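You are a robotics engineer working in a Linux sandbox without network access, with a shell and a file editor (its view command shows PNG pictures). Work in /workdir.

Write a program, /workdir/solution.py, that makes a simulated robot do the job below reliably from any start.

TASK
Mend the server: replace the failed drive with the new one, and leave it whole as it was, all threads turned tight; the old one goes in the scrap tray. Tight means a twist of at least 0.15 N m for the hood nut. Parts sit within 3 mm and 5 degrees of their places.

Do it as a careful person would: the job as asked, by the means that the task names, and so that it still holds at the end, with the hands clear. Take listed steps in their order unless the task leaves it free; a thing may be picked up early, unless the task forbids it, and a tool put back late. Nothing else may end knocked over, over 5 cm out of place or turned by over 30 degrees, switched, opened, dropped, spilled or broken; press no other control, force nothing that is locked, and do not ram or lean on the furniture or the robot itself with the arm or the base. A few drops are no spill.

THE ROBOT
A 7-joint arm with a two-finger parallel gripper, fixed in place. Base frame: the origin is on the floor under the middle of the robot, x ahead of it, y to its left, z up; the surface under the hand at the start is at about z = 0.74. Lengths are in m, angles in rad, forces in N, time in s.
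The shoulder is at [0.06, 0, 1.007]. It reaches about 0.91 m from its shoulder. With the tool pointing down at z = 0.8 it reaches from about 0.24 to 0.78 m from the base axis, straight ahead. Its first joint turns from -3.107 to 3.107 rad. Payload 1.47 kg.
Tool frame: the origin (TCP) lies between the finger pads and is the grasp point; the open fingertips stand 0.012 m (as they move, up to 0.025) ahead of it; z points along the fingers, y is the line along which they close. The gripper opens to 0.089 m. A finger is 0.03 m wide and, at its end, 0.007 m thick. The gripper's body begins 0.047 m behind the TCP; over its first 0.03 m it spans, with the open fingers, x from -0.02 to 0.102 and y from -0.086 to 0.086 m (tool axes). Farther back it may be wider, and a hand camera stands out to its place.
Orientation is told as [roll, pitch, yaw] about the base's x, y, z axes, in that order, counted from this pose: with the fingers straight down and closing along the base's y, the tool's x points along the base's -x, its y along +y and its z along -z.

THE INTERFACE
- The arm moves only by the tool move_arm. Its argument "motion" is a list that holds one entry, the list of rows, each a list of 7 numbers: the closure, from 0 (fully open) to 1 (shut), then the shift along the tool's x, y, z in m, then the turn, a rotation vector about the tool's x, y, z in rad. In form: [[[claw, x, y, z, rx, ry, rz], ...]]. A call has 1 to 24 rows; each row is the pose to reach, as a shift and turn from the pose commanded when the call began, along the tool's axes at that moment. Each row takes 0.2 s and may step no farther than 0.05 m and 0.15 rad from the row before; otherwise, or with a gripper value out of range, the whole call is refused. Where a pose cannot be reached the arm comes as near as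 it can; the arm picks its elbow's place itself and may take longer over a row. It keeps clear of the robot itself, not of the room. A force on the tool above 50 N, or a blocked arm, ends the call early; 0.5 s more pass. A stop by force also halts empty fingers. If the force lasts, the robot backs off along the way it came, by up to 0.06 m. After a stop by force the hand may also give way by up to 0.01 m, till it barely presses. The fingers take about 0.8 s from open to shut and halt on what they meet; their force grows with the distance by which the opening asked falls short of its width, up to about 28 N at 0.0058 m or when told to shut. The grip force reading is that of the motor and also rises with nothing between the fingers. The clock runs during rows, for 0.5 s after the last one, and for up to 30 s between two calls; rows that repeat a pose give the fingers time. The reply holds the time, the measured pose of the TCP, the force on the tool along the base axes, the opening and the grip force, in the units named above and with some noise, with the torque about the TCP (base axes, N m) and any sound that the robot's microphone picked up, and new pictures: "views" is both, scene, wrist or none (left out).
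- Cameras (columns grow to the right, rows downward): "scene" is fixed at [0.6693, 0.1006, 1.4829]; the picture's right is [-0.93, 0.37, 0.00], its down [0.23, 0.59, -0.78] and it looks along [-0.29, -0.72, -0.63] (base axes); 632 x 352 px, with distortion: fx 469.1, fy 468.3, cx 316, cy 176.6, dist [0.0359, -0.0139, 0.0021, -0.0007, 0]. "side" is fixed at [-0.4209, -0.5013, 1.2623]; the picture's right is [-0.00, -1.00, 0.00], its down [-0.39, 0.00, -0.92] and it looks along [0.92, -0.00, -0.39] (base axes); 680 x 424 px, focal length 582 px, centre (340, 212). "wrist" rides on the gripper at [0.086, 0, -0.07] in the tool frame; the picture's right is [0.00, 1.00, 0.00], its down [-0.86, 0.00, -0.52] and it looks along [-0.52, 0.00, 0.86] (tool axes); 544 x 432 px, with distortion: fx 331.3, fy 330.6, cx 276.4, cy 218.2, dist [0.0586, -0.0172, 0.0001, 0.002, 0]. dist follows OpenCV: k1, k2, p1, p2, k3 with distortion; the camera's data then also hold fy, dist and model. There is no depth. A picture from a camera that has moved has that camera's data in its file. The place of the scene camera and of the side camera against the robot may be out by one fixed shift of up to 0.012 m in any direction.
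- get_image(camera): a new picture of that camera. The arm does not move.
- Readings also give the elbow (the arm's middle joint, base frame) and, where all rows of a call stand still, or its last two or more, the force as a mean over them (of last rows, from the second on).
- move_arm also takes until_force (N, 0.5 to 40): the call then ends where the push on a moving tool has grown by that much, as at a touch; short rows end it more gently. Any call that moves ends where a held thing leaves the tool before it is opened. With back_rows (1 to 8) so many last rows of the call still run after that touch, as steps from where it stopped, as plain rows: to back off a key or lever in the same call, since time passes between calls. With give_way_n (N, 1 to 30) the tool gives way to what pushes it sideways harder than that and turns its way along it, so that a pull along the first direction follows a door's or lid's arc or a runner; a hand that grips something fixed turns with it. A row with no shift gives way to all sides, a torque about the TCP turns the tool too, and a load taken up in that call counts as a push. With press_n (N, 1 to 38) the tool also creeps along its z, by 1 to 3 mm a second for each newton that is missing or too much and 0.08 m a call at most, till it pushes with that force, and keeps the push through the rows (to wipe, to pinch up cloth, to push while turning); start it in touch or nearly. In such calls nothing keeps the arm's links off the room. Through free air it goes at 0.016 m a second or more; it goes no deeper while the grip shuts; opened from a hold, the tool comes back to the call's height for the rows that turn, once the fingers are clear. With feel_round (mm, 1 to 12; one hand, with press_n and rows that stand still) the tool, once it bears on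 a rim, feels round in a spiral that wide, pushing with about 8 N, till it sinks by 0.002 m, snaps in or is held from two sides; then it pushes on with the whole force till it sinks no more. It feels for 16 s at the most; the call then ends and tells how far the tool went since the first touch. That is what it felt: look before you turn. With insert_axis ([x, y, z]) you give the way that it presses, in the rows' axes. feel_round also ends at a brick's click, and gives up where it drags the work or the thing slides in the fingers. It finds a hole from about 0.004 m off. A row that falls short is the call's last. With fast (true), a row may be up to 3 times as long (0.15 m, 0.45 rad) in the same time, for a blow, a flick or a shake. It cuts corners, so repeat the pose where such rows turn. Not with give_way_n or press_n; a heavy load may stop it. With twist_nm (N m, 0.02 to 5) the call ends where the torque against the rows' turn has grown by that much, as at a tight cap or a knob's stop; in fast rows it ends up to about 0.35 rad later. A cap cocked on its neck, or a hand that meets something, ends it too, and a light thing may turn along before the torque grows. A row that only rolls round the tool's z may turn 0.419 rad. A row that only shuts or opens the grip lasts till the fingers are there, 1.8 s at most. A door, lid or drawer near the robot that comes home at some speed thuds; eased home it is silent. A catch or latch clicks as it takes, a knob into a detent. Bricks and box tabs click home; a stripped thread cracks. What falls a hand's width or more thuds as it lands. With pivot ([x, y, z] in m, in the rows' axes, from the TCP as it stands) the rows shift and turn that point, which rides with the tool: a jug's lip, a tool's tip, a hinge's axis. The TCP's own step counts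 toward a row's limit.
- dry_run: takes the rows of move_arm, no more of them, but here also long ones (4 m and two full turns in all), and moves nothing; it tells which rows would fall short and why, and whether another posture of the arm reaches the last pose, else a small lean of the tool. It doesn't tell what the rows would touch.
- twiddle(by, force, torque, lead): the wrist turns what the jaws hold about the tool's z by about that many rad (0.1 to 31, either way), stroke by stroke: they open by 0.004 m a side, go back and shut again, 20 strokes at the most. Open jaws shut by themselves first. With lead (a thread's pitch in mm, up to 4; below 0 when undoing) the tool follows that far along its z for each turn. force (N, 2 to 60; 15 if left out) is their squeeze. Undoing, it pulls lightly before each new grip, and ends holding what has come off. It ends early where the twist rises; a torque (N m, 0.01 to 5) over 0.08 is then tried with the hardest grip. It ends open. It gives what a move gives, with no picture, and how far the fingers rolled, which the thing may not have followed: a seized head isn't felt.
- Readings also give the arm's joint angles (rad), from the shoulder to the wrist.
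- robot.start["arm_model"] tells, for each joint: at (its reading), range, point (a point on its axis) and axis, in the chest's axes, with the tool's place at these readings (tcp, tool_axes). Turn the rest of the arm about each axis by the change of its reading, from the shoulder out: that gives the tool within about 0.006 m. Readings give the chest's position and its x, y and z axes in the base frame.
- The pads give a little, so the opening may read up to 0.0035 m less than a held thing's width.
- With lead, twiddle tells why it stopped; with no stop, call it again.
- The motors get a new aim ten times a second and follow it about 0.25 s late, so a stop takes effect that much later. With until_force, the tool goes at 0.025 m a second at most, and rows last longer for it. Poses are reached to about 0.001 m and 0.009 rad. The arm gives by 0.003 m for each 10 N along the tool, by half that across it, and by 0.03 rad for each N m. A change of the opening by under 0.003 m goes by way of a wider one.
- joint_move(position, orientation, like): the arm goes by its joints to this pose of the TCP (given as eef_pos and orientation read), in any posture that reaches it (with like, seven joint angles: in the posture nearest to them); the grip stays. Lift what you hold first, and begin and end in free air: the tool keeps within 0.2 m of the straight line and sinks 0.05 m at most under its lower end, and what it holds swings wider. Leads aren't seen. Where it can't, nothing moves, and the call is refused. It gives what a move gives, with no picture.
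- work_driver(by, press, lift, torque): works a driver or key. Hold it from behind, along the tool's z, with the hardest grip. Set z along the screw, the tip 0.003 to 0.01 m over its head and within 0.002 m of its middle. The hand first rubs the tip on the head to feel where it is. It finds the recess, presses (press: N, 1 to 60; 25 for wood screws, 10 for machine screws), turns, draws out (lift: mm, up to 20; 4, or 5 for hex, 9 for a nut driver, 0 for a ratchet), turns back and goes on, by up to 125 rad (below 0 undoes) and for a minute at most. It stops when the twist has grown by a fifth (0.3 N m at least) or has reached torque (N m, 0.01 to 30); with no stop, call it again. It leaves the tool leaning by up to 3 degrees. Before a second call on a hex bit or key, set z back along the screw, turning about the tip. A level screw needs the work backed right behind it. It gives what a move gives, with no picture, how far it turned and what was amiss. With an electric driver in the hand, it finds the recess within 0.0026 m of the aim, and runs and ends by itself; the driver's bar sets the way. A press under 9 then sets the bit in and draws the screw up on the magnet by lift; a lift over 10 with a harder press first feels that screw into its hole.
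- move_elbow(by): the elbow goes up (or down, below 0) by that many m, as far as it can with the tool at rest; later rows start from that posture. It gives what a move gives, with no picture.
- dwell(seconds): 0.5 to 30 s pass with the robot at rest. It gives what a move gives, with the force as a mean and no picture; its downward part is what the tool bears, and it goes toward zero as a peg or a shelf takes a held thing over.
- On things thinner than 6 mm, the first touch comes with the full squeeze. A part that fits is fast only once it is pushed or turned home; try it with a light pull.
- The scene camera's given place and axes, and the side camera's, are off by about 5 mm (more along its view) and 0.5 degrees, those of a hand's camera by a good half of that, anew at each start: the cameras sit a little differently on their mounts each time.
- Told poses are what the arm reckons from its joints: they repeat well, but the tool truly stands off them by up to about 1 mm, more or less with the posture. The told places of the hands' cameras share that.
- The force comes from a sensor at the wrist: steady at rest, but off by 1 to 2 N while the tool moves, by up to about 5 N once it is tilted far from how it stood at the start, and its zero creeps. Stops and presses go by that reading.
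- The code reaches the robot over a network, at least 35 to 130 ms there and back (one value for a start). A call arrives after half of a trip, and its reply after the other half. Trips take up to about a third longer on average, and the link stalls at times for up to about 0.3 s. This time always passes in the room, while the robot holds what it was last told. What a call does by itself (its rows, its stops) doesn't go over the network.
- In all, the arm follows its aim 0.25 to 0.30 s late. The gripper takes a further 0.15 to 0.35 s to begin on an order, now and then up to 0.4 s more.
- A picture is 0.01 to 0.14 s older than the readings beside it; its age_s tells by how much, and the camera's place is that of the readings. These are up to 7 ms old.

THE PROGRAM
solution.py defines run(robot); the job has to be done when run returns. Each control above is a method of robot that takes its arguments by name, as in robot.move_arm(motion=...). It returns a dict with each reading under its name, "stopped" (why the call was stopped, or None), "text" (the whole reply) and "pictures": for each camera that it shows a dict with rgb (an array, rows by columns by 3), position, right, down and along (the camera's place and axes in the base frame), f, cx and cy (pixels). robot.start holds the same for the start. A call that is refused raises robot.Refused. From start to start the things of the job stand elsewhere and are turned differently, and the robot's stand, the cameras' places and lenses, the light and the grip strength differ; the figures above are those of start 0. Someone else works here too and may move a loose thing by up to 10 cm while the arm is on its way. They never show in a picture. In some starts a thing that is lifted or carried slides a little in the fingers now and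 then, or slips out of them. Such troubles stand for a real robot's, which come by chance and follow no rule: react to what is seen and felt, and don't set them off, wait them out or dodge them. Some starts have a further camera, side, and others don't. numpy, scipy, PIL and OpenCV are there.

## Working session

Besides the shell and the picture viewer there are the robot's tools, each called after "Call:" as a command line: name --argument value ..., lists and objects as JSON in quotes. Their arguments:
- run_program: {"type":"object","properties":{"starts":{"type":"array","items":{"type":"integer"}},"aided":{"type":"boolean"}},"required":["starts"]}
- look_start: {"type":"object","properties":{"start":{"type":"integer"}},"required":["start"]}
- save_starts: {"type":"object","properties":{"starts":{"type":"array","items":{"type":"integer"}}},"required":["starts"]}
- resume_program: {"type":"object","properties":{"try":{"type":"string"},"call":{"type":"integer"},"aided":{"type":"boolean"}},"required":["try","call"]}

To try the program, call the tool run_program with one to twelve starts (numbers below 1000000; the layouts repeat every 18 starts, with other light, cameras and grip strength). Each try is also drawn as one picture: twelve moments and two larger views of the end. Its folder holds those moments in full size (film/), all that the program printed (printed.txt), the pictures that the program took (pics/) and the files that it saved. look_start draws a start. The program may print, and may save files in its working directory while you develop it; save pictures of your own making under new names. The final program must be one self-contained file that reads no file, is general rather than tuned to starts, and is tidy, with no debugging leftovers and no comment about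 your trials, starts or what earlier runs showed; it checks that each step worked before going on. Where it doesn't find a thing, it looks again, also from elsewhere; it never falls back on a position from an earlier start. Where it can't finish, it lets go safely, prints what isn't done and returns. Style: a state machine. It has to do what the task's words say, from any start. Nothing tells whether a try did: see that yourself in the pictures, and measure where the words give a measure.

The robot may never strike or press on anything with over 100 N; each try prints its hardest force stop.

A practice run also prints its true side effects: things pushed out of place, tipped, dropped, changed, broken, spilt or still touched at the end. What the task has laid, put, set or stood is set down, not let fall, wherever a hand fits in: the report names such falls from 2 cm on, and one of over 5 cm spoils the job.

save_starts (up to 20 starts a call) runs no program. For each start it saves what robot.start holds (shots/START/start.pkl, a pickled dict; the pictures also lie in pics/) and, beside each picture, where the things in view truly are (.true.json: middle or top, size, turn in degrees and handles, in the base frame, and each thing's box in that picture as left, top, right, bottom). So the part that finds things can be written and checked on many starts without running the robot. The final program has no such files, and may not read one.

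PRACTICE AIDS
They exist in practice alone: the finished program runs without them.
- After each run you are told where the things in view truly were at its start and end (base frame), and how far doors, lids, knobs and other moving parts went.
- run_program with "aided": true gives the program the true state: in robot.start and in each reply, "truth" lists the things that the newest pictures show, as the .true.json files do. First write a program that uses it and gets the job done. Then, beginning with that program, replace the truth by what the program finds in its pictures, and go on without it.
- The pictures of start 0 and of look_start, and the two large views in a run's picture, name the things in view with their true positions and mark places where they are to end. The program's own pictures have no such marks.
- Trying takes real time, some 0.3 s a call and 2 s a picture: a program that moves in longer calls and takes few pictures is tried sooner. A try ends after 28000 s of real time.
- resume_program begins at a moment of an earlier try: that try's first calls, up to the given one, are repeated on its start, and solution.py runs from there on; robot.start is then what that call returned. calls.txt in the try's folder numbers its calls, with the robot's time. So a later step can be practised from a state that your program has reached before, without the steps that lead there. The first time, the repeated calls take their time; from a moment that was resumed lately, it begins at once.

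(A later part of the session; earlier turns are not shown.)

```bash
cd /workdir; sed -n 421,900p src/a_vision.py
```

```text
SLID_AND_SWUNG = (0.002, 0.001, 0.005, 0.005, 0.05, 0.005)


@dataclass
class Grip:
    tool: Pose                  # the tool's pose in the frame of the thing
    width: float

    @property
    def opening(self):
        return min(self.width + 0.015, FULL_OPENING)


@dataclass(eq=False)
class Thing:
    name: str
    model: callable             # its edges when it stands upright
    check: callable             # tests its colours
    blocks: list = ()           # its shape
    cell: float = 0.0015        # how finely it is searched for
    turn: float = math.pi       # by how much it can turn before it looks the same
    resting: tuple = ON_A_LEVEL


@dataclass(eq=False, kw_only=True)
class Part(Thing):
    """A thing that is carried, and so may come to lie any way."""

    whole: callable             # its edges from any side
    skin: np.ndarray
    mark: tuple                 # a paint and a block by which it is spotted
    sides: tuple                # the ways it can rest, the best for setting it down first
    grips: list                 # the grips in which the job is done
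    pinches: list               # other places to hold it by: a point, an axis and a width
    play: tuple = SLID_AND_SWUNG
    spot: tuple = (0.15, -0.1)  # where on the board it is best put aside

    @property
    def points(self):
        return points_in(self.blocks)

    def resting_at(self, spot, side):
        """Its pose when it rests in the middle of a spot."""
        points = self.points @ side.T
        middle = (points.min(0) + points.max(0)) / 2
        return spot @ Pose((-middle[0], -middle[1], -points[:, 2].min()), side)

    def grips_at(self, pose):
        """All grips from above on its pinches, with the fingertips clear of what it lies on."""
        floor, grips = pose(self.points)[:, 2].min() + 0.0015, []
        for (point, axis, width), way in product(self.pinches, (1, -1)):
            y = way * pose.R @ axis
            if abs(y[2]) > 0.7:
                continue
            x = unit(np.cross(y, UP))
            for tilt in np.radians((0, 15, -15, 30, -30, 45, 55, 62)):
                turn = np.c_[x, y, np.cross(x, y)] @ rot((0, tilt, 0)) @ FINGERS_DOWN
                tool = Pose(pose(point) - turn[:, 2] * (fingertip(width) - 0.011), turn)
                lowest = tool(hand_points(width)[0])[:, 2].min()
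                if lowest > floor - 0.014:
                    tool = backed_off(tool, max(floor - lowest, 0))
                    grips.append(Grip(pose.inverse() @ tool, width))
        return grips


def drive_part(name, colour, check, paint, sides, grips):
    pinches = ([((0, 0, z), Y_AXIS, 0.076) for z in (-0.06, -0.045, -0.08, -0.105)]
               + [((0, 0, z), Y_AXIS, 0.04) for z in (-0.007, -0.002)]
               + [((0, y, z), X_AXIS, 0.017) for z in (-0.045, -0.075, -0.11)
                  for y in (-0.025, 0.025)]
               + [((0, y, -0.006), X_AXIS, 0.01) for y in (0, -0.012, 0.012)])
    return Part(name, partial(tab, colour), check, DRIVE_BLOCKS, whole=partial(drive, colour),
                skin=drive_skin(paint), mark=(paint, TAB), sides=sides, grips=grips,
                pinches=pinches)


CLOSED_SERVER = Thing("server", hood_top, has_nut, cell=0.004, resting=AT_ANY_LEVEL)
OPEN_SERVER = Thing("open server", open_server, has_tabs, turn=0.6)
STUD = Thing("stud", stud_tip, any_colour, cell=0.0005, turn=0)
TRAY = Thing("scrap tray", tray, is_yellow, TRAY_BLOCKS, 0.003, math.pi / 2)
NUT = Part(
    "nut", nut, is_blue, [NUT_BLOCK], turn=0, whole=nut, play=SLID,
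    skin=box_skin(NUT_BLOCK, Paint.blue, 0.009), mark=(Paint.blue, NUT_BLOCK),
    sides=(UPRIGHT, X_UP, UPSIDE_DOWN),
    grips=[Grip(hand((0, 0, 0.009), FACING + k * math.pi / 6), 0.025)
           for k in sorted(range(-5, 7), key=abs)],
    pinches=[((0, 0, -KNURL_HEIGHT / 2), rot(UP * k * math.pi / 6) @ Y_AXIS, 0.025)
             for k in range(6)] + [((0, 0, -NUT_HEIGHT / 2), UP, NUT_HEIGHT)])
HOOD = Part(
    "hood", hood, has_handle, HOOD_BLOCKS, 0.003, math.pi / 2, AT_ANY_LEVEL, whole=hood,
    skin=hood_skin(), mark=(Paint.pale, HOOD_SHELL), spot=(-0.22, -0.02),
    sides=(UPRIGHT, Y_UP, Y_DOWN, UPSIDE_DOWN),
    grips=[Grip(hand((HANDLE_X, 0, 0.027), yaw), 0.014) for yaw in (math.pi, 0)],
    pinches=[((HANDLE_X, 0, 0.014), Y_AXIS, 0.014), ((HANDLE_X, 0, 0.014), X_AXIS, 0.05)]
    + [((x, y, -0.028), X_AXIS, 0.002) for y in (0, -0.025, 0.025) for x in (-0.081, 0.081)])
OLD_DRIVE = drive_part(
    "failed drive", RED - GREEN, is_red, Paint.red, (X_UP, X_DOWN, UPRIGHT, Y_UP, Y_DOWN),
    [Grip(at(0, 0, 0, yaw) @ corner_at((-0.009, 0, -0.018), 0, -math.radians(30), 0.04), 0.04)
     for yaw in (0, math.pi)])
NEW_DRIVE = drive_part(
    "new drive", GREEN - RED, is_green, Paint.green, (UPRIGHT, X_UP, X_DOWN, Y_UP, Y_DOWN),
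    [Grip(corner_at((0, -0.014, -0.018), FACING, math.radians(20), 0.01), 0.01)])


# ---------------------------------------------------------------- pictures

def camera_axes(picture):
    axes = np.array([picture["right"], picture["down"], picture["along"]]).T
    return Rotation.from_matrix(axes).as_matrix()


def robust_solve(residuals, x, spread, scale):
    """Least squares that disregards outliers; spread is how far each unknown may be from 0."""
    x, spread = x.copy(), np.array(spread, float)
    free = np.flatnonzero(spread)
    prior = spread[free] ** -2
    for _ in range(4):
        r = residuals(x)
        J = np.stack([residuals(x + 1e-6 * step) - r for step in np.eye(len(x))[free]], 1) / 1e-6
        weighted = J.T / (1 + (r / scale) ** 2) ** 2
        x[free] -= np.linalg.solve(weighted @ J + np.diag(prior), weighted @ r + prior * x[free])
    return x


class View:
    """A picture with the pose of its camera and, for the wrist, of the tool and its opening."""

    def __init__(self, picture, camera=None, tool=None, opening=None):
        self.rgb = picture["rgb"].astype(np.float32)
        self.camera = camera or Pose(picture["position"], camera_axes(picture))
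        self.tool, self.opening = tool, opening
        self.screens = [(tool, finger_blocks(opening))] if tool else []
        self.focal = np.array([picture["f"], picture.get("fy", picture["f"])])
        self.centre = np.array([picture["cx"], picture["cy"]])
        self.distortion = picture.get("dist", np.zeros(5))

    def project(self, points):
        c = self.camera.inverse()(points)
        x, y = (np.clip(c[..., i] / np.maximum(c[..., 2], 1e-3), -1.5, 1.5) for i in (0, 1))
        k1, k2, p1, p2, k3 = self.distortion
        r2 = x * x + y * y
        gain = 1 + r2 * (k1 + r2 * (k2 + r2 * k3))
        u = x * gain + 2 * p1 * x * y + p2 * (r2 + 2 * x * x)
        v = y * gain + 2 * p2 * x * y + p1 * (r2 + 2 * y * y)
        return np.stack([u, v], -1) * self.focal + self.centre

    def sample(self, pixels):
        flat = pixels.astype(np.float32).reshape(len(pixels), -1, 2)
        colours = cv2.remap(self.rgb, flat, None, cv2.INTER_LINEAR,
                            borderMode=cv2.BORDER_REPLICATE)
        return colours.reshape(*pixels.shape[:-1], 3)

    def shows(self, points):
        """Which points lie in the picture and not behind a finger or another known screen."""
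        pixels = self.project(points)
        shown = ((pixels > 4) & (pixels < np.array(self.rgb.shape[1::-1]) - 5)).all(-1)
        for pose, blocks in self.screens:
            shown &= ~hidden(pose.inverse()(self.camera.p), pose.inverse()(points), blocks)
        return shown

    def colours(self, points):
        return self.sample(self.project(points)) + 1

    def tint(self, points, more, less):
        """How much more of one colour than of another the points have, from -1 to 1."""
        colours = self.colours(points)
        return np.percentile(colours @ (more - less) / (colours @ (more + less)), 75)

    def paints(self, board, covers):
        """For each paint, a picture of where it shows: from -1 for no, by 0 for unseen, to 1."""
        shades = shade(cv2.GaussianBlur(self.rgb, (0, 0), 0.8)) - board
        shades[..., 2] = np.clip(shades[..., 2], -0.55, 0.55)
        far = np.linalg.norm([(shades - known) * (1, 1, 0.18) for known in SHADES.values()], axis=-1)
        seen = np.pad(np.ones(np.array(far.shape[1:]) - 2), 1)
        for pose, part in covers + [(self.tool, part) for part in finger_blocks(self.opening)]:
            pixels = self.project(pose(points_in([part])))
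            cv2.fillConvexPoly(seen, cv2.convexHull(pixels.astype(np.int32)), 0)
        kinds = np.array([[paint.name in name for name in SHADES] for paint in Paint])
        return np.array([seen * np.clip((far[~kind].min(0) - far[kind].min(0)) / 0.06, -1, 1)
                         for kind in kinds], np.float32)

    def look_up(self, pictures, which, points):
        columns, rows = np.moveaxis(np.round(self.project(points)).astype(int), -1, 0)
        return pictures[which, rows.clip(0, len(self.rgb) - 1),
                        columns.clip(0, self.rgb.shape[1] - 1)]

    def edges_of(self, model, pose):
        """The model's edges in this view, thinned out evenly; none if most of it is unseen."""
        edges = model(pose.inverse()(self.camera.p))
        shown = self.shows(pose(edges[:, :3]))
        edges = edges[shown & (shown.sum() > 0.3 * len(edges))]
        cells = np.round(self.project(pose(edges[:, :3])) / 3)
        return edges[np.unique(cells, axis=0, return_index=True)[1]]

    def match(self, edges, pose, reach):
        """Looks across each edge for a step in the picture, up to reach pixels away.

        Gives a function that tells by how many pixels the edges miss these steps at a pose.
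        """
        points = edges[:, :3]
        pixels = self.project(pose(points))
        along = unit(self.project(pose(points + 1e-4 * edges[:, 3:6])) - pixels)
        across = along[:, ::-1] * (1, -1)
        bright = self.project(pose(points + 1e-4 * edges[:, 6:9])) - pixels
        across *= np.sign((across * bright).sum(1))[:, None]
        steps = np.arange(-reach - 3, reach + 3.1, 0.5)
        strips = (pixels[:, None, None] + steps[:, None, None] * across[:, None, None]
                  + np.arange(-1.5, 2)[:, None] * along[:, None, None])
        profile = (self.sample(strips).mean(2) * edges[:, None, 9:]).sum(2)
        slope = 2 * gaussian_filter1d(profile, 1.6, axis=1, order=1)[:, 5:-5]
        before, here, after, steps = slope[:, :-2], slope[:, 1:-1], slope[:, 2:], steps[6:-6]
        score = here * (here >= before) * (here > after) * (1 - 0.5 * (steps / reach) ** 2)
        offsets = steps + 0.25 * (before - after) / np.minimum(before - 2 * here + after, -1e-6)
        found = pixels + across * offsets[np.arange(len(score)), score.argmax(1)][:, None]
        good = score.max(1) > 1.5
        points, found, across = points[good], found[good], across[good]
        return lambda trial: ((self.project(trial(points)) - found) * across).sum(1)

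    def search(self, model, around, radius, turn, cell):
        """The upright poses at which the model's top matches best, best first.

        They lie on the level of a pose, within a radius of it and turned by up to an angle.
        """
        edges = model(UP)
        edges = edges[edges[:, 2] > edges[:, 2].max() - 0.003]
        edges = edges[np.unique(np.round(edges[:, :2] / cell), axis=0, return_index=True)[1]]
        size = math.ceil(np.linalg.norm(edges[:, :2], axis=1).max() / cell)
        places = grid(radius + size * cell, radius + size * cell, edges[:, 2].mean(), cell)
        plan, shown = self.colours(around(places)), self.shows(around(places))
        layers = []
        for colour in np.unique(edges[:, 9:], axis=0):
            image = cv2.GaussianBlur(plan @ colour, (0, 0), 1.0)
            slopes = np.array(np.gradient(image)[::-1])
            slopes *= shown / (np.hypot(*slopes) + 3)
            layers.append((slopes.astype(np.float32), edges[(edges[:, 9:] == colour).all(1)]))
        yaws = np.linspace(-turn, turn, 2 * math.ceil(turn * size / 2) + 1)
        scores = np.zeros((len(yaws), *shown.shape), np.float32)
        for score, yaw in zip(scores, yaws):
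            for slopes, part in layers:
                turned = at(0, 0, 0, yaw)
                columns, rows, _ = np.round(turned(part[:, :3]) / cell).astype(int).T + size
                for slope, bright in zip(slopes, turned(part[:, 6:9]).T):
                    kernel = np.zeros((2 * size + 1,) * 2, np.float32)
                    np.add.at(kernel, (rows, columns), bright)
                    score += cv2.filter2D(slope, -1, kernel, borderType=cv2.BORDER_CONSTANT)
        best = scores.max(0)
        peaks = np.argwhere((best == maximum_filter(best, size)) & (best > 0.1 * len(edges)))
        peaks = sorted(peaks, key=lambda peak: -best[tuple(peak)])[:8]
        return [around @ at(*places[r, c, :2], 0, yaws[scores[:, r, c].argmax()])
                for r, c in peaks]

    def locate(self, thing, around, radius, turn=math.pi):
        """The thing's pose on the level of a pose and within a radius of it, or None."""
        turn = min(turn, thing.turn)
        guesses = [around] + self.search(thing.model, around, radius, turn, thing.cell)
        if turn == math.pi:
            guesses += [guess @ at(0, 0, 0, math.pi) for guess in guesses]
        return recognise([self], thing, guesses, thing.resting)

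    def free_spots(self, wish, radius, but):
        """Spots near the wish, nearest first, round which the board is bare but for a thing."""
        spacing, (pose, blocks) = 0.005, but
        places = grid(0.2, 0.15, 0, spacing)
        colours = cv2.blur(self.colours(wish(places)), (3, 3))
        hues, shown = unit(colours), self.shows(wish(places))
        bare = shown & (np.linalg.norm(hues - np.median(hues[shown], 0), axis=-1) < 0.07)
        bare |= maximum_filter(hidden(pose.inverse()(self.camera.p),
                                      (pose.inverse() @ wish)(places), blocks), 7)
        free = minimum_filter(bare, 2 * round(radius / spacing) + 1, mode="constant")
        spots = []
        for place in sorted(places[free], key=np.linalg.norm):
            if all(np.linalg.norm(place - spot) > 0.04 for spot in spots):
                spots.append(place)
        return [wish @ Pose(spot) for spot in spots[:6]]


def fit(views, model, guess, spread, reaches=(10, 5, 3, 2), pivot=None):
    """The model's pose near a guess, and the share of its edges that the views show there."""
    x, pivot = np.zeros(6), pivot or guess.upright()
    lever = pivot.inverse() @ guess
    for reach in reaches:
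        pose = pivot.nudged(x) @ lever
        edges = [view.edges_of(model, pose) for view in views]
        if min(map(len, edges)) < 6:
            return guess, 0.0
        parts = [view.match(seen, pose, reach) for view, seen in zip(views, edges)]

        def misses(nudge):
            return np.concatenate([part(pivot.nudged(nudge) @ lever) for part in parts])

        x = robust_solve(misses, x, spread, reach / 2)
    return pivot.nudged(x) @ lever, np.sum(np.abs(misses(x)) < 1) / sum(map(len, edges))


def recognise(views, thing, guesses, spread):
    """The thing's pose that fits best near any of the guesses, or None if it isn't there."""
    fits = [fit(views, thing.model, guess, spread) for guess in guesses]
    fits = [(pose, share) for pose, share in fits if share > 0.6 and thing.check(views[0], pose)]
    return max(fits, key=lambda found: found[1])[0] if fits else None


# ---------------------------------------------------------------- finding a part that lies any way

def blurred(pictures, pixels):
    return np.array([cv2.GaussianBlur(picture, (0, 0), pixels) for picture in pictures])


def marks(views, paints, part, around, radius, heights):
    """Where, at these heights over a pose, the views best show the paint of a part's mark."""
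    paint, (_, half) = part.mark
    spacing = np.median(half) / 2
    points = around(np.stack([grid(radius, radius, z, spacing)
                              for z in np.arange(*heights, spacing)]))
    votes = np.mean([view.look_up(blurred(np.maximum(seen[[paint]], 0), 1200 * spacing), 0, points)
                     for view, seen in zip(views, paints)], 0)
    peaks = (votes == maximum_filter(votes, 7)) & (votes > 0.15)
    return points[peaks][np.argsort(-votes[peaks])]


def agreement(views, paints, skin, turns, places):
    """For many poses: how far each paint of the skin shows where it should, from -1 to 1.

    A pale face counts only as far as it faces up, to the light.
    """
    points = skin[:, :3] @ turns.transpose(0, 2, 1) + places[:, None]
    normals = skin[:, 3:6] @ turns.transpose(0, 2, 1)
    which = skin[:, 6].astype(int)
    lit = np.where(which == Paint.pale, np.clip(2 * unit(normals)[..., 2] - 0.6, 0, 1), 1)
    areas = np.array([np.maximum((normals * unit(view.camera.p - points)).sum(-1), 0) * lit
                      for view in views])
    shown = np.array([view.look_up(seen, which, points) for view, seen in zip(views, paints)])
    groups = which[:, None] == np.unique(which)
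    whole = len(views) * np.linalg.norm(skin[:, 3:6], axis=1) @ groups
    return ((areas * shown).sum(0) @ groups / (areas.sum(0) @ groups + 0.2 * whole)).mean(1)


def likely_poses(views, paints, part, mark):
    """The poses with the part's mark near a point that agree best with the paints, for each of
    its six sides up: of many turns at random, the best are varied in ever smaller steps."""
    random, (centre, half) = np.random.default_rng(0), part.mark[1]
    skin = part.skin - np.r_[centre, np.zeros(4)]
    turns = Rotation.random(3000, random).as_matrix()[:, None]
    places = mark + random.normal(size=(3000, 1, 3)) * (0.2, 0.2, 0.6) * np.median(half)
    sides = np.c_[turns[:, 0, 2], -turns[:, 0, 2]].argmax(1)
    for scale, kept in zip(0.72 ** np.arange(9), (8, 6, 4, 3, 3, 2, 2, 2, 2)):
        scores = agreement(views, [blurred(seen, 1 + 3 * scale) for seen in paints], skin,
                           turns.reshape(-1, 3, 3), places.reshape(-1, 3)).reshape(len(turns), -1)
        ranks = np.argsort(-scores.max(1))
        chosen = np.concatenate([ranks[sides[ranks] == side][:kept] for side in range(6)])
        best, sides = (chosen, scores.argmax(1)[chosen]), sides[chosen]
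        steps = random.normal(size=(2, len(chosen), 30, 3)) * scale * (np.arange(30) > 0)[:, None]
        turns = rot(0.15 * steps[0].reshape(-1, 3)).reshape(-1, 30, 3, 3) @ turns[best][:, None]
        places = places[best][:, None] + 0.25 * np.median(half) * steps[1]
    return [Pose(p, R) @ Pose(-centre) for p, R in zip(places[:, 0], turns[:, 0])]


def levelled(pose):
    """The pose with its most upright axis set exactly upright."""
    axis = pose.R[:, np.abs(pose.R[2]).argmax()]
    turn = Rotation.align_vectors(UP, axis * np.sign(axis[2]))[0]
    return Pose(pose.p, turn.as_matrix() @ pose.R)


def resting_pose(views, paints, part, mark, board, obstacles):
    """The part's pose that best fits the views and rests on something, or None."""
    points, centre = part.points, part.mark[1][0]

    def judged(guess, spread, reaches=(10, 5, 3, 2)):
        seeing = [view for view in views if len(view.edges_of(part.whole, guess)) >= 6]
        if len(seeing) < 2:
            return -1, guess
        pose, share = fit(seeing, part.whole, guess, spread, reaches)
        gap = min(gaps((place.inverse() @ pose)(points), blocks).min()
                  for place, blocks in obstacles)
        return share - 30 * np.clip(abs(gap) - 0.001, 0, 0.01) - 0.06 * (spread is ANY_WAY), pose

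    def best(fits):
        return max(fits, key=first)

    fits = [judged(guess, ANY_WAY) for guess in likely_poses(views, paints, part, mark)]
    for side, k in product(part.sides, range(12)):
        rest = part.resting_at(board @ at(0, 0, 0, k * math.pi / 6), side)
        shift, coarse = mark - rest(centre), round(700 * np.median(part.mark[1][1]))
        shift[2] *= shift[2] > 0.06
        fits.append(judged(Pose(rest.p + shift, rest.R), AT_ANY_LEVEL, (coarse, 10, 5, 3, 2)))
    pose = best(fits)[1]
    for twin in (pose, pose @ at(0, 0, 0, math.pi)):
        fits += [judged(twin, ANY_WAY), judged(levelled(twin), AT_ANY_LEVEL)]
    score, pose = best(fits)
    return pose if score > 0.5 else None
```

```bash
cd /workdir; sed -n 1,400p src/b_job.py
```

```text
class Camera:
    """The wrist camera, and how it sits on the tool."""

    def __init__(self, robot, arm):
        self.robot, self.arm = robot, arm
        picture = robot.start["pictures"]["wrist"]
        self.told = arm.pose.inverse() @ Pose(picture["position"], camera_axes(picture))
        self.mount = self.told

    def look(self):
        picture = self.robot.get_image(camera="wrist")["pictures"]["wrist"]
        tool = Pose(self.arm.pose.p, camera_axes(picture) @ self.told.R.T)
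        return View(picture, tool @ self.mount, tool, self.arm.opening)

    def aimed_at(self, point, distance, yaw, tilt=0.45, roll=0.0):
        """The tool's pose that has a point in the free part of the picture, above the fingers."""
        turn = at(0, 0, 0, yaw).nudged((0, 0, 0, roll, 0, 0)) @ hand((0, 0, 0), 0, tilt)
        return Pose(point - turn(self.told((0, -0.17 * distance, distance))), turn.R)

    def calibrate(self, sightings, server):
        """Sets the mount so that views of the hood from all sides agree, and the fingers show
        where they are. Gives the server's pose and the pixels by which the edges still miss."""
        rims = [view.match(view.edges_of(hood_top, pose), pose, 2) for view, pose in sightings]
        views, fingers = [view for view, _ in sightings], []

        def misses(x):
            for view in views:
                view.camera = view.tool @ self.told.nudged(x[:6])
            return np.concatenate([rim(server.nudged(x[6:12])) - x[12] for rim in rims]
                                  + [finger(view.tool) for finger, view in zip(fingers, views)])

        x, spread = np.zeros(13), [0.005] * 3 + [0.01] * 3 + [0.02] * 3 + [0.002, 0.002, 0.1, 1]
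        for scale in (20, 5, 1):
            x = robust_solve(misses, x, spread, scale)
        fingers += [view.match(finger_edges(view.opening), view.tool, 4) for view in views]
        for scale in (2, 0.6):
            x = robust_solve(misses, x, spread, scale)
        self.mount = self.told.nudged(x[:6])
        return server.nudged(x[6:12]).upright(), np.median(np.abs(misses(x)))


# ---------------------------------------------------------------- the arm

class Setback(Exception):
    """A step didn't work out."""


class Awkward(Setback):
    """A part lies so that it can't be taken in a grip that the job needs."""

    def __init__(self, part):
        super().__init__(f"the {part.name} lies awkwardly")
        self.part = part


class Arm:
    """Moves the tool to poses in the base frame, and notices when a held thing is gone.

    pose is where the tool is; aim is the commanded pose, from which the rows count.
    """

    def __init__(self, robot):
        self.robot, self.claw, self.held_width = robot, 0.0, None
        self.note(robot.start)

    def note(self, reply):
        turn = Rotation.from_euler("xyz", reply["orientation"]).as_matrix()
        self.pose = self.aim = Pose(reply["eef_pos"], turn @ FINGERS_DOWN)
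        self.opening, self.joints = reply["opening"], reply["joint angles"]
        stop = reply["stopped"] or ""
        if self.held_width and (abs(self.opening - self.held_width) > 0.004 or "left the" in stop):
            self.held_width = None
            raise Setback("the part isn't in the fingers")
        return stop

    def move(self, poses, **options):
        rows = [[self.claw, *self.aim.nudge_to(pose).tolist()] for pose in poses]
        return self.note(self.robot.move_arm(motion=[rows], **options))

    def follow(self, poses, **options):
        """Goes through the poses; tells whether it was stopped on the way."""
        if self.move(poses, **options):
            return True
        miss = self.pose.nudge_to(poses[-1])
        if np.linalg.norm(miss[:3]) > 0.01 or np.linalg.norm(miss[3:]) > 0.1:
            raise Setback("the arm doesn't reach")
        self.aim = self.pose.nudged(0.75 * miss)
        return False

    def roll_at(self, pose):
        """About where the last joint stands at a pose."""
        return wrap(azimuth(pose(WRIST) - SHOULDER) - pose.yaw + math.pi)

    def strain(self, pose):
        """How near a pose is to the limits of the arm: 0 for well within, 1 for at them."""
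        stretch = np.linalg.norm(pose(WRIST) - SHOULDER)
        return max(0, (stretch - 0.66) / 0.04, (0.35 - stretch) / 0.1,
                   (abs(self.roll_at(pose)) - 2.3) / 0.5, (math.acos(-pose.R[2, 2] * 0.999) - 1) / 0.2)

    def swing(self, target):
        """Goes to a pose by the joints, into the posture with the elbow up."""
        self.note(self.robot.joint_move(
            position=target.p.tolist(),
            orientation=Rotation.from_matrix(target.R @ FINGERS_DOWN).as_euler("xyz").tolist(),
            like=[azimuth(target.p), 0.0, 0.0, 1.7, 0.0, 1.4, self.roll_at(target)]))

    def raise_elbow(self):
        self.note(self.robot.move_elbow(by=0.3))

    def go(self, target, step=0.035, **options):
        """Goes straight to a pose, turning the way that keeps the last joint in its range.

        Tells whether it was stopped on the way.
        """
        start, spin = self.aim, wrap(target.yaw - self.aim.yaw)
        roll = self.joints[6] - spin + wrap(azimuth(target.p) - azimuth(start.p))
        if abs(roll) > max(2.9, abs(self.joints[6]) + 0.1):
            spin += math.copysign(math.tau, roll)
        lean = Rotation.from_matrix(start.R.T @ rot(-UP * spin) @ target.R).as_rotvec()
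        shift = target.p - start.p
        count = math.ceil(max(np.linalg.norm(shift) / step,
                              (abs(spin) + np.linalg.norm(lean)) / 0.145, 1))
        path = [Pose(start.p + t * shift, rot(UP * spin * t) @ start.R @ rot(lean * t))
                for t in np.arange(1, count + 1) / count]
        return any(self.follow(path[i:i + 23] + path[i:i + 23][-1:], **options)
                   for i in range(0, count, 23))

    def feel(self, target, force=4, step=0.004):
        """Goes gently toward a pose; tells whether something stands in the way."""
        for _ in range(5):
            before = self.pose.p
            if not self.go(target, step, until_force=force):
                return False
            if np.linalg.norm(self.pose.p - before) < 0.001:
                break
            step = 0.002
        return True

    def ease_down(self, target):
        """Comes down to a pose in short steps, each of which lessens the last one's miss."""
        for height in (0.008, 0.003, 0):
            if self.feel(backed_off(target, height), step=0.005):
                if np.linalg.norm(self.pose.p - target.p) > 0.0025:
                    raise Setback("something is in the hand's way")

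    def feel_round(self, press):
        """Presses down and feels round for the opening that the held thing has missed."""
        self.move([self.aim] * 3, press_n=press, feel_round=3,
                  insert_axis=(self.aim.R.T @ -UP).tolist())

    def grip(self, width):
        self.claw, self.held_width = 1.0, width
        self.follow([self.aim] * 2)

    def open(self, opening):
        self.claw, self.held_width = 1 - opening / FULL_OPENING, None
        self.follow([self.aim] * 2)

    def twiddle(self, way, **options):
        """Turns the nut on (1) or off (-1) for a while; gives the reason for an early stop."""
        self.held_width = None
        stop = self.note(self.robot.twiddle(by=31 * way, lead=way, force=20, **options))
        self.claw = 1 - self.opening / FULL_OPENING
        return stop


# ---------------------------------------------------------------- the job

FOOT = (0, 0, -DRIVE_LENGTH)
TIGHTENING_TORQUE = 0.25
MOST_SETBACKS = 7
LOOKOUTS = [at(x, y, 0.06) for x in (-0.25, -0.1, 0.1, 0.25) for y in (-0.08, 0.09)]

Step = namedtuple("Step", "next if_empty_handed aim")
STEPS = {
    "find_server": Step("calibrate", "find_server", "find the server"),
    "calibrate": Step("survey", "find_server", "measure the server"),
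    "survey": Step("unscrew_nut", "survey", "find the tray and the new drive"),
    "unscrew_nut": Step("park_nut", "unscrew_nut", "unscrew the hood nut"),
    "park_nut": Step("lift_hood", "unscrew_nut", "put the nut aside"),
    "lift_hood": Step("park_hood", "lift_hood", "lift the hood off"),
    "park_hood": Step("pull_old_drive", "lift_hood", "put the hood aside"),
    "pull_old_drive": Step("scrap_old_drive", "pull_old_drive", "pull the failed drive"),
    "scrap_old_drive": Step("fetch_new_drive", "pull_old_drive", "lay it in the scrap tray"),
    "fetch_new_drive": Step("insert_new_drive", "fetch_new_drive", "fetch the new drive"),
    "insert_new_drive": Step("press_new_drive", "fetch_new_drive", "put it in the empty bay"),
    "press_new_drive": Step("fetch_hood", "fetch_new_drive", "press it home"),
    "fetch_hood": Step("fit_hood", "fetch_hood", "fetch the hood"),
    "fit_hood": Step("fetch_nut", "fetch_hood", "put the hood back on"),
    "fetch_nut": Step("start_nut", "fetch_nut", "fetch the nut"),
    "start_nut": Step("tighten_nut", "fetch_nut", "set it on the stud"),
    "tighten_nut": Step("done", "fetch_nut", "turn it tight"),
}
DETOUR = {
    "lift_awkward_part": Step("set_part_right", "resume", "lift a part that lies awkwardly"),
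    "set_part_right": Step("resume", "resume", "set that part down better"),
}


class Job:
    """The state machine. Each state is a method that checks its own work; it may name the
    state to go to in place of the next one, or raise a Setback."""

    def __init__(self, robot):
        self.robot, self.arm = robot, Arm(robot)
        self.camera = Camera(robot, self.arm)
        self.server = self.stand = self.bay = self.tip = self.board_shade = None
        self.places, self.lost = {}, set()
        self.part = self.grip = self.held = self.targets = self.awkward = None
        self.setbacks, self.random = Counter(), np.random.default_rng(0)

    def run(self):
        state = step = "find_server"
        while state != "done" and max(self.setbacks.values(), default=0) < MOST_SETBACKS:
            entry = (STEPS | DETOUR)[state]
            try:
                state = getattr(self, state)() or entry.next
            except (Setback, self.robot.Refused) as trouble:
                print(f"Trying to {entry.aim}: {trouble}")
                self.setbacks[state] += 1
                if isinstance(trouble, Awkward):
                    state, self.awkward = "lift_awkward_part", trouble.part
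                elif not self.arm.held_width:
                    self.note_loss()
                    state = entry.if_empty_handed
            state = step if state == "resume" else state
            step = step if state in DETOUR else state
        self.withdraw()
        left = list(STEPS)[list(STEPS).index(step):] if step in STEPS else []
        print("Not done: " + "; ".join(STEPS[s].aim for s in left) if left else "Job done.")

    # -- getting about

    @property
    def board(self):
        return self.server.raised(-SERVER_HEIGHT)

    @property
    def stud(self):
        return self.server @ at(STUD_X, 0, 0)

    @property
    def good_drives(self):
        return [self.server @ bay for bay in BAYS if bay is not self.bay]

    def obstacles(self, but):
        """The poses and blocks of all that is known to stand on the bench, but for one thing."""
        return ([(self.server, SERVER_BLOCKS + BENCH_BLOCKS)]
                + [(pose, DRIVE_BLOCKS) for pose in self.good_drives]
                + [(self.stand, STAND_BLOCKS)] * bool(self.stand)
                + [(pose, thing.blocks) for thing, pose in self.places.items()
                   if thing is not but and thing not in self.lost])

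    def clear_height(self, *tools):
        """The TCP's height at which the hand and what it holds pass over everything, turned as
        it is now or as at any of these poses."""
        top = max([self.server.p[2] + 0.022] + [
            pose(points_in(thing.blocks))[:, 2].max() for thing, pose in self.places.items()
            if thing is not self.part and thing not in self.lost])
        hangs = [tool.p[2] - (tool @ self.held)(self.part.points)[:, 2].min()
                 for tool in (self.arm.pose, *tools) if self.part]
        return top + 0.015 + max([0.03] + hangs)

    def rise(self, step=0.02, *tools):
        height = self.clear_height(*tools)
        if self.arm.pose.p[2] < height - 0.005:
            self.arm.go(self.arm.aim.at_height(height), step)

    def travel(self, target):
        self.rise(0.02, target)
        if abs(self.arm.joints[2]) > 0.7:
            self.arm.raise_elbow()
        above = target.at_height(max(target.p[2], self.clear_height(target)))
        if self.arm.go(above) or (above.p[2] > target.p[2] + 0.001 and self.arm.go(target)):
            raise Setback("the arm was stopped on its way")

    def crowding(self, part, pose, grip):
        """How little room the open hand has at a grip on a part: 0 for plenty, inf for none."""
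        tool = pose @ grip.tool
        total = self.arm.strain(tool)
        if total > 1:
            return math.inf
        fingers, body = hand_points(grip.opening)
        for place, blocks in [(pose, part.blocks), (self.server @ LEAFLET, LEAFLET_BLOCKS),
                              *self.obstacles(part)]:
            for points, least, plenty in ((fingers, 0.0005, 0.005), (body, 0.004, 0.016)):
                gap = gaps((place.inverse() @ tool)(points), blocks).min()
                if gap < least:
                    return math.inf
                total += max(0, 1 - gap / plenty) * (place is not pose)
        return total

    def roomy(self, part, pose, grips):
        """The grips on a part for which there is room, each with its crowding. Earlier ones
        count as a little better, and the more went wrong, the more is left to chance."""
        chance = 0.1 * sum(self.setbacks[state] for state in DETOUR)
        costs = [self.crowding(part, pose, grip) + k / len(grips) / 2 + chance * self.random.random()
                 for k, grip in enumerate(grips)]
        return [(costs[k], grips[k]) for k in np.argsort(costs) if costs[k] < math.inf]

    def plan_move(self, part, pose, spots, moves):
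        """A grip, and a pose on the board to set the part down in, such that after so many
        moves it can be taken as the job needs; with no number, any move. None if there is none."""
        grips = self.roomy(part, pose, part.grips_at(pose))[:40]
        for spot, side in product(spots, part.sides):
            targets = [part.resting_at(spot @ at(0, 0, 0, k * math.pi / 6), side) for k in range(12)]
            if moves == 1:
                targets = [target for target in targets if self.roomy(part, target, part.grips)]
            options = [min(((cost + self.crowding(part, target.raised(0.008), grip), grip, target)
                            for cost, grip in grips), key=first, default=(math.inf,))
                       for target in targets]
            for cost, *move in sorted(options, key=first)[:6]:
                if cost < math.inf and (moves != 2 or self.plan_move(part, move[1], [spot], 1)):
                    return move

    # -- looking

    def look_at(self, pose, distance, tilt=0.45, roll=0.0):
        """Looks down on a pose, at the nearest tilt at which the arm is at ease."""
        tilts = sorted(np.arange(0, 0.95, 0.05), key=lambda other: abs(other - tilt))
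        stances = [self.camera.aimed_at(pose.p, distance, self.server.yaw + FACING, other, roll)
                   for other in tilts]
        self.travel(min(stances, key=lambda stance: max(
            self.arm.strain(stance), (0.38 - np.linalg.norm(stance(WRIST)[:2])) / 0.1)))
        return self.camera.look()

    def search_level(self, thing, place):
        """Looks for an upright thing on the level of a place, also from other sides."""
        for x, y, distance in ((0, 0, 0.3), (-0.1, -0.05, 0.36), (0.1, -0.05, 0.36)):
            view = self.look_at(Pose(place.p + self.server.R @ (x, y, 0)), distance)
            pose = view.locate(thing, place, 0.2)
            if pose:
                return pose
        raise Setback(f"the {thing.name} isn't to be seen")

    def search_bench(self, part, place):
        """Looks over the bench for a part's mark, starting at a place, and at each from 3 sides."""
        def distance(point):
            return np.linalg.norm((point - place.p)[:2])

        def paints_in(view):
            view.screens += self.obstacles(part)
            return view.paints(self.board_shade, covers)

        covers = [(pose, TAB + [[0], [0.004]]) for pose in self.good_drives if part is NEW_DRIVE]
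        tried = []
        self.arm.open(FULL_OPENING)
        for lookout in sorted((self.board @ pose for pose in LOOKOUTS), key=lambda at: distance(at.p)):
            view = self.look_at(lookout, 0.36)
            seen = marks([view], [paints_in(view)], part, lookout, 0.2, (0, 0.001))
            for point in sorted(seen[:3], key=distance):
                if self.server.inverse()(point)[1] > 0.24 or any(
                        np.linalg.norm(point - other) < 0.04 for other in tried):
                    continue
                tried.append(point)
                views = [self.look_at(Pose(point), 0.34, tilt, roll)
                         for tilt, roll in ((0.3, -0.35), (0.75, 0), (0.3, 0.35))] + [view]
                paints = [paints_in(view) for view in views]
                for mark in marks(views, paints, part, Pose(point), 0.08, (-0.06, 0.2))[:1]:
                    pose = resting_pose(views, paints, part, mark, self.board, self.obstacles(part))
                    if pose:
                        return pose
        raise Setback(f"the {part.name} isn't to be seen")

    def find(self, thing):
        """Where a thing is; a lost one is searched for."""
        if thing in self.lost:
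            search = self.search_bench if isinstance(thing, Part) else self.search_level
            self.places[thing] = search(thing, self.places[thing])
            self.lost.remove(thing)
        return self.places[thing]

    def confirm(self, thing, within):
        """Sees that an upright thing is within so much of its known place; gives the view."""
        view, place = self.camera.look(), self.places[thing]
        pose = view.locate(thing, place, 0.11, turn=0.5)
        if not pose:
            self.lost.add(thing)
            raise Setback(f"the {thing.name} isn't where it should be")
        self.places[thing] = pose
        if np.linalg.norm(pose.p - place.p) > within:
            raise Setback(f"the {thing.name} has moved")
        return view

    def find_open_server(self):
        for x, distance in ((0, 0.22), (-0.03, 0.3), (0.03, 0.36)):
            view = self.look_at(self.server @ at(x, 0, 0), distance, math.radians(20))
            pose = view.locate(OPEN_SERVER, self.server, 0.11)
            if pose:
                self.server = pose
                return view
        raise Setback("the server's bays aren't to be seen")

    def find_spots(self, part, radius):
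        wish = self.board @ at(*part.spot, 0)
        for distance in (0.36, 0.45):
            view = self.look_at(wish, distance)
            spots = view.free_spots(wish, radius, (self.find(part), part.blocks))
```

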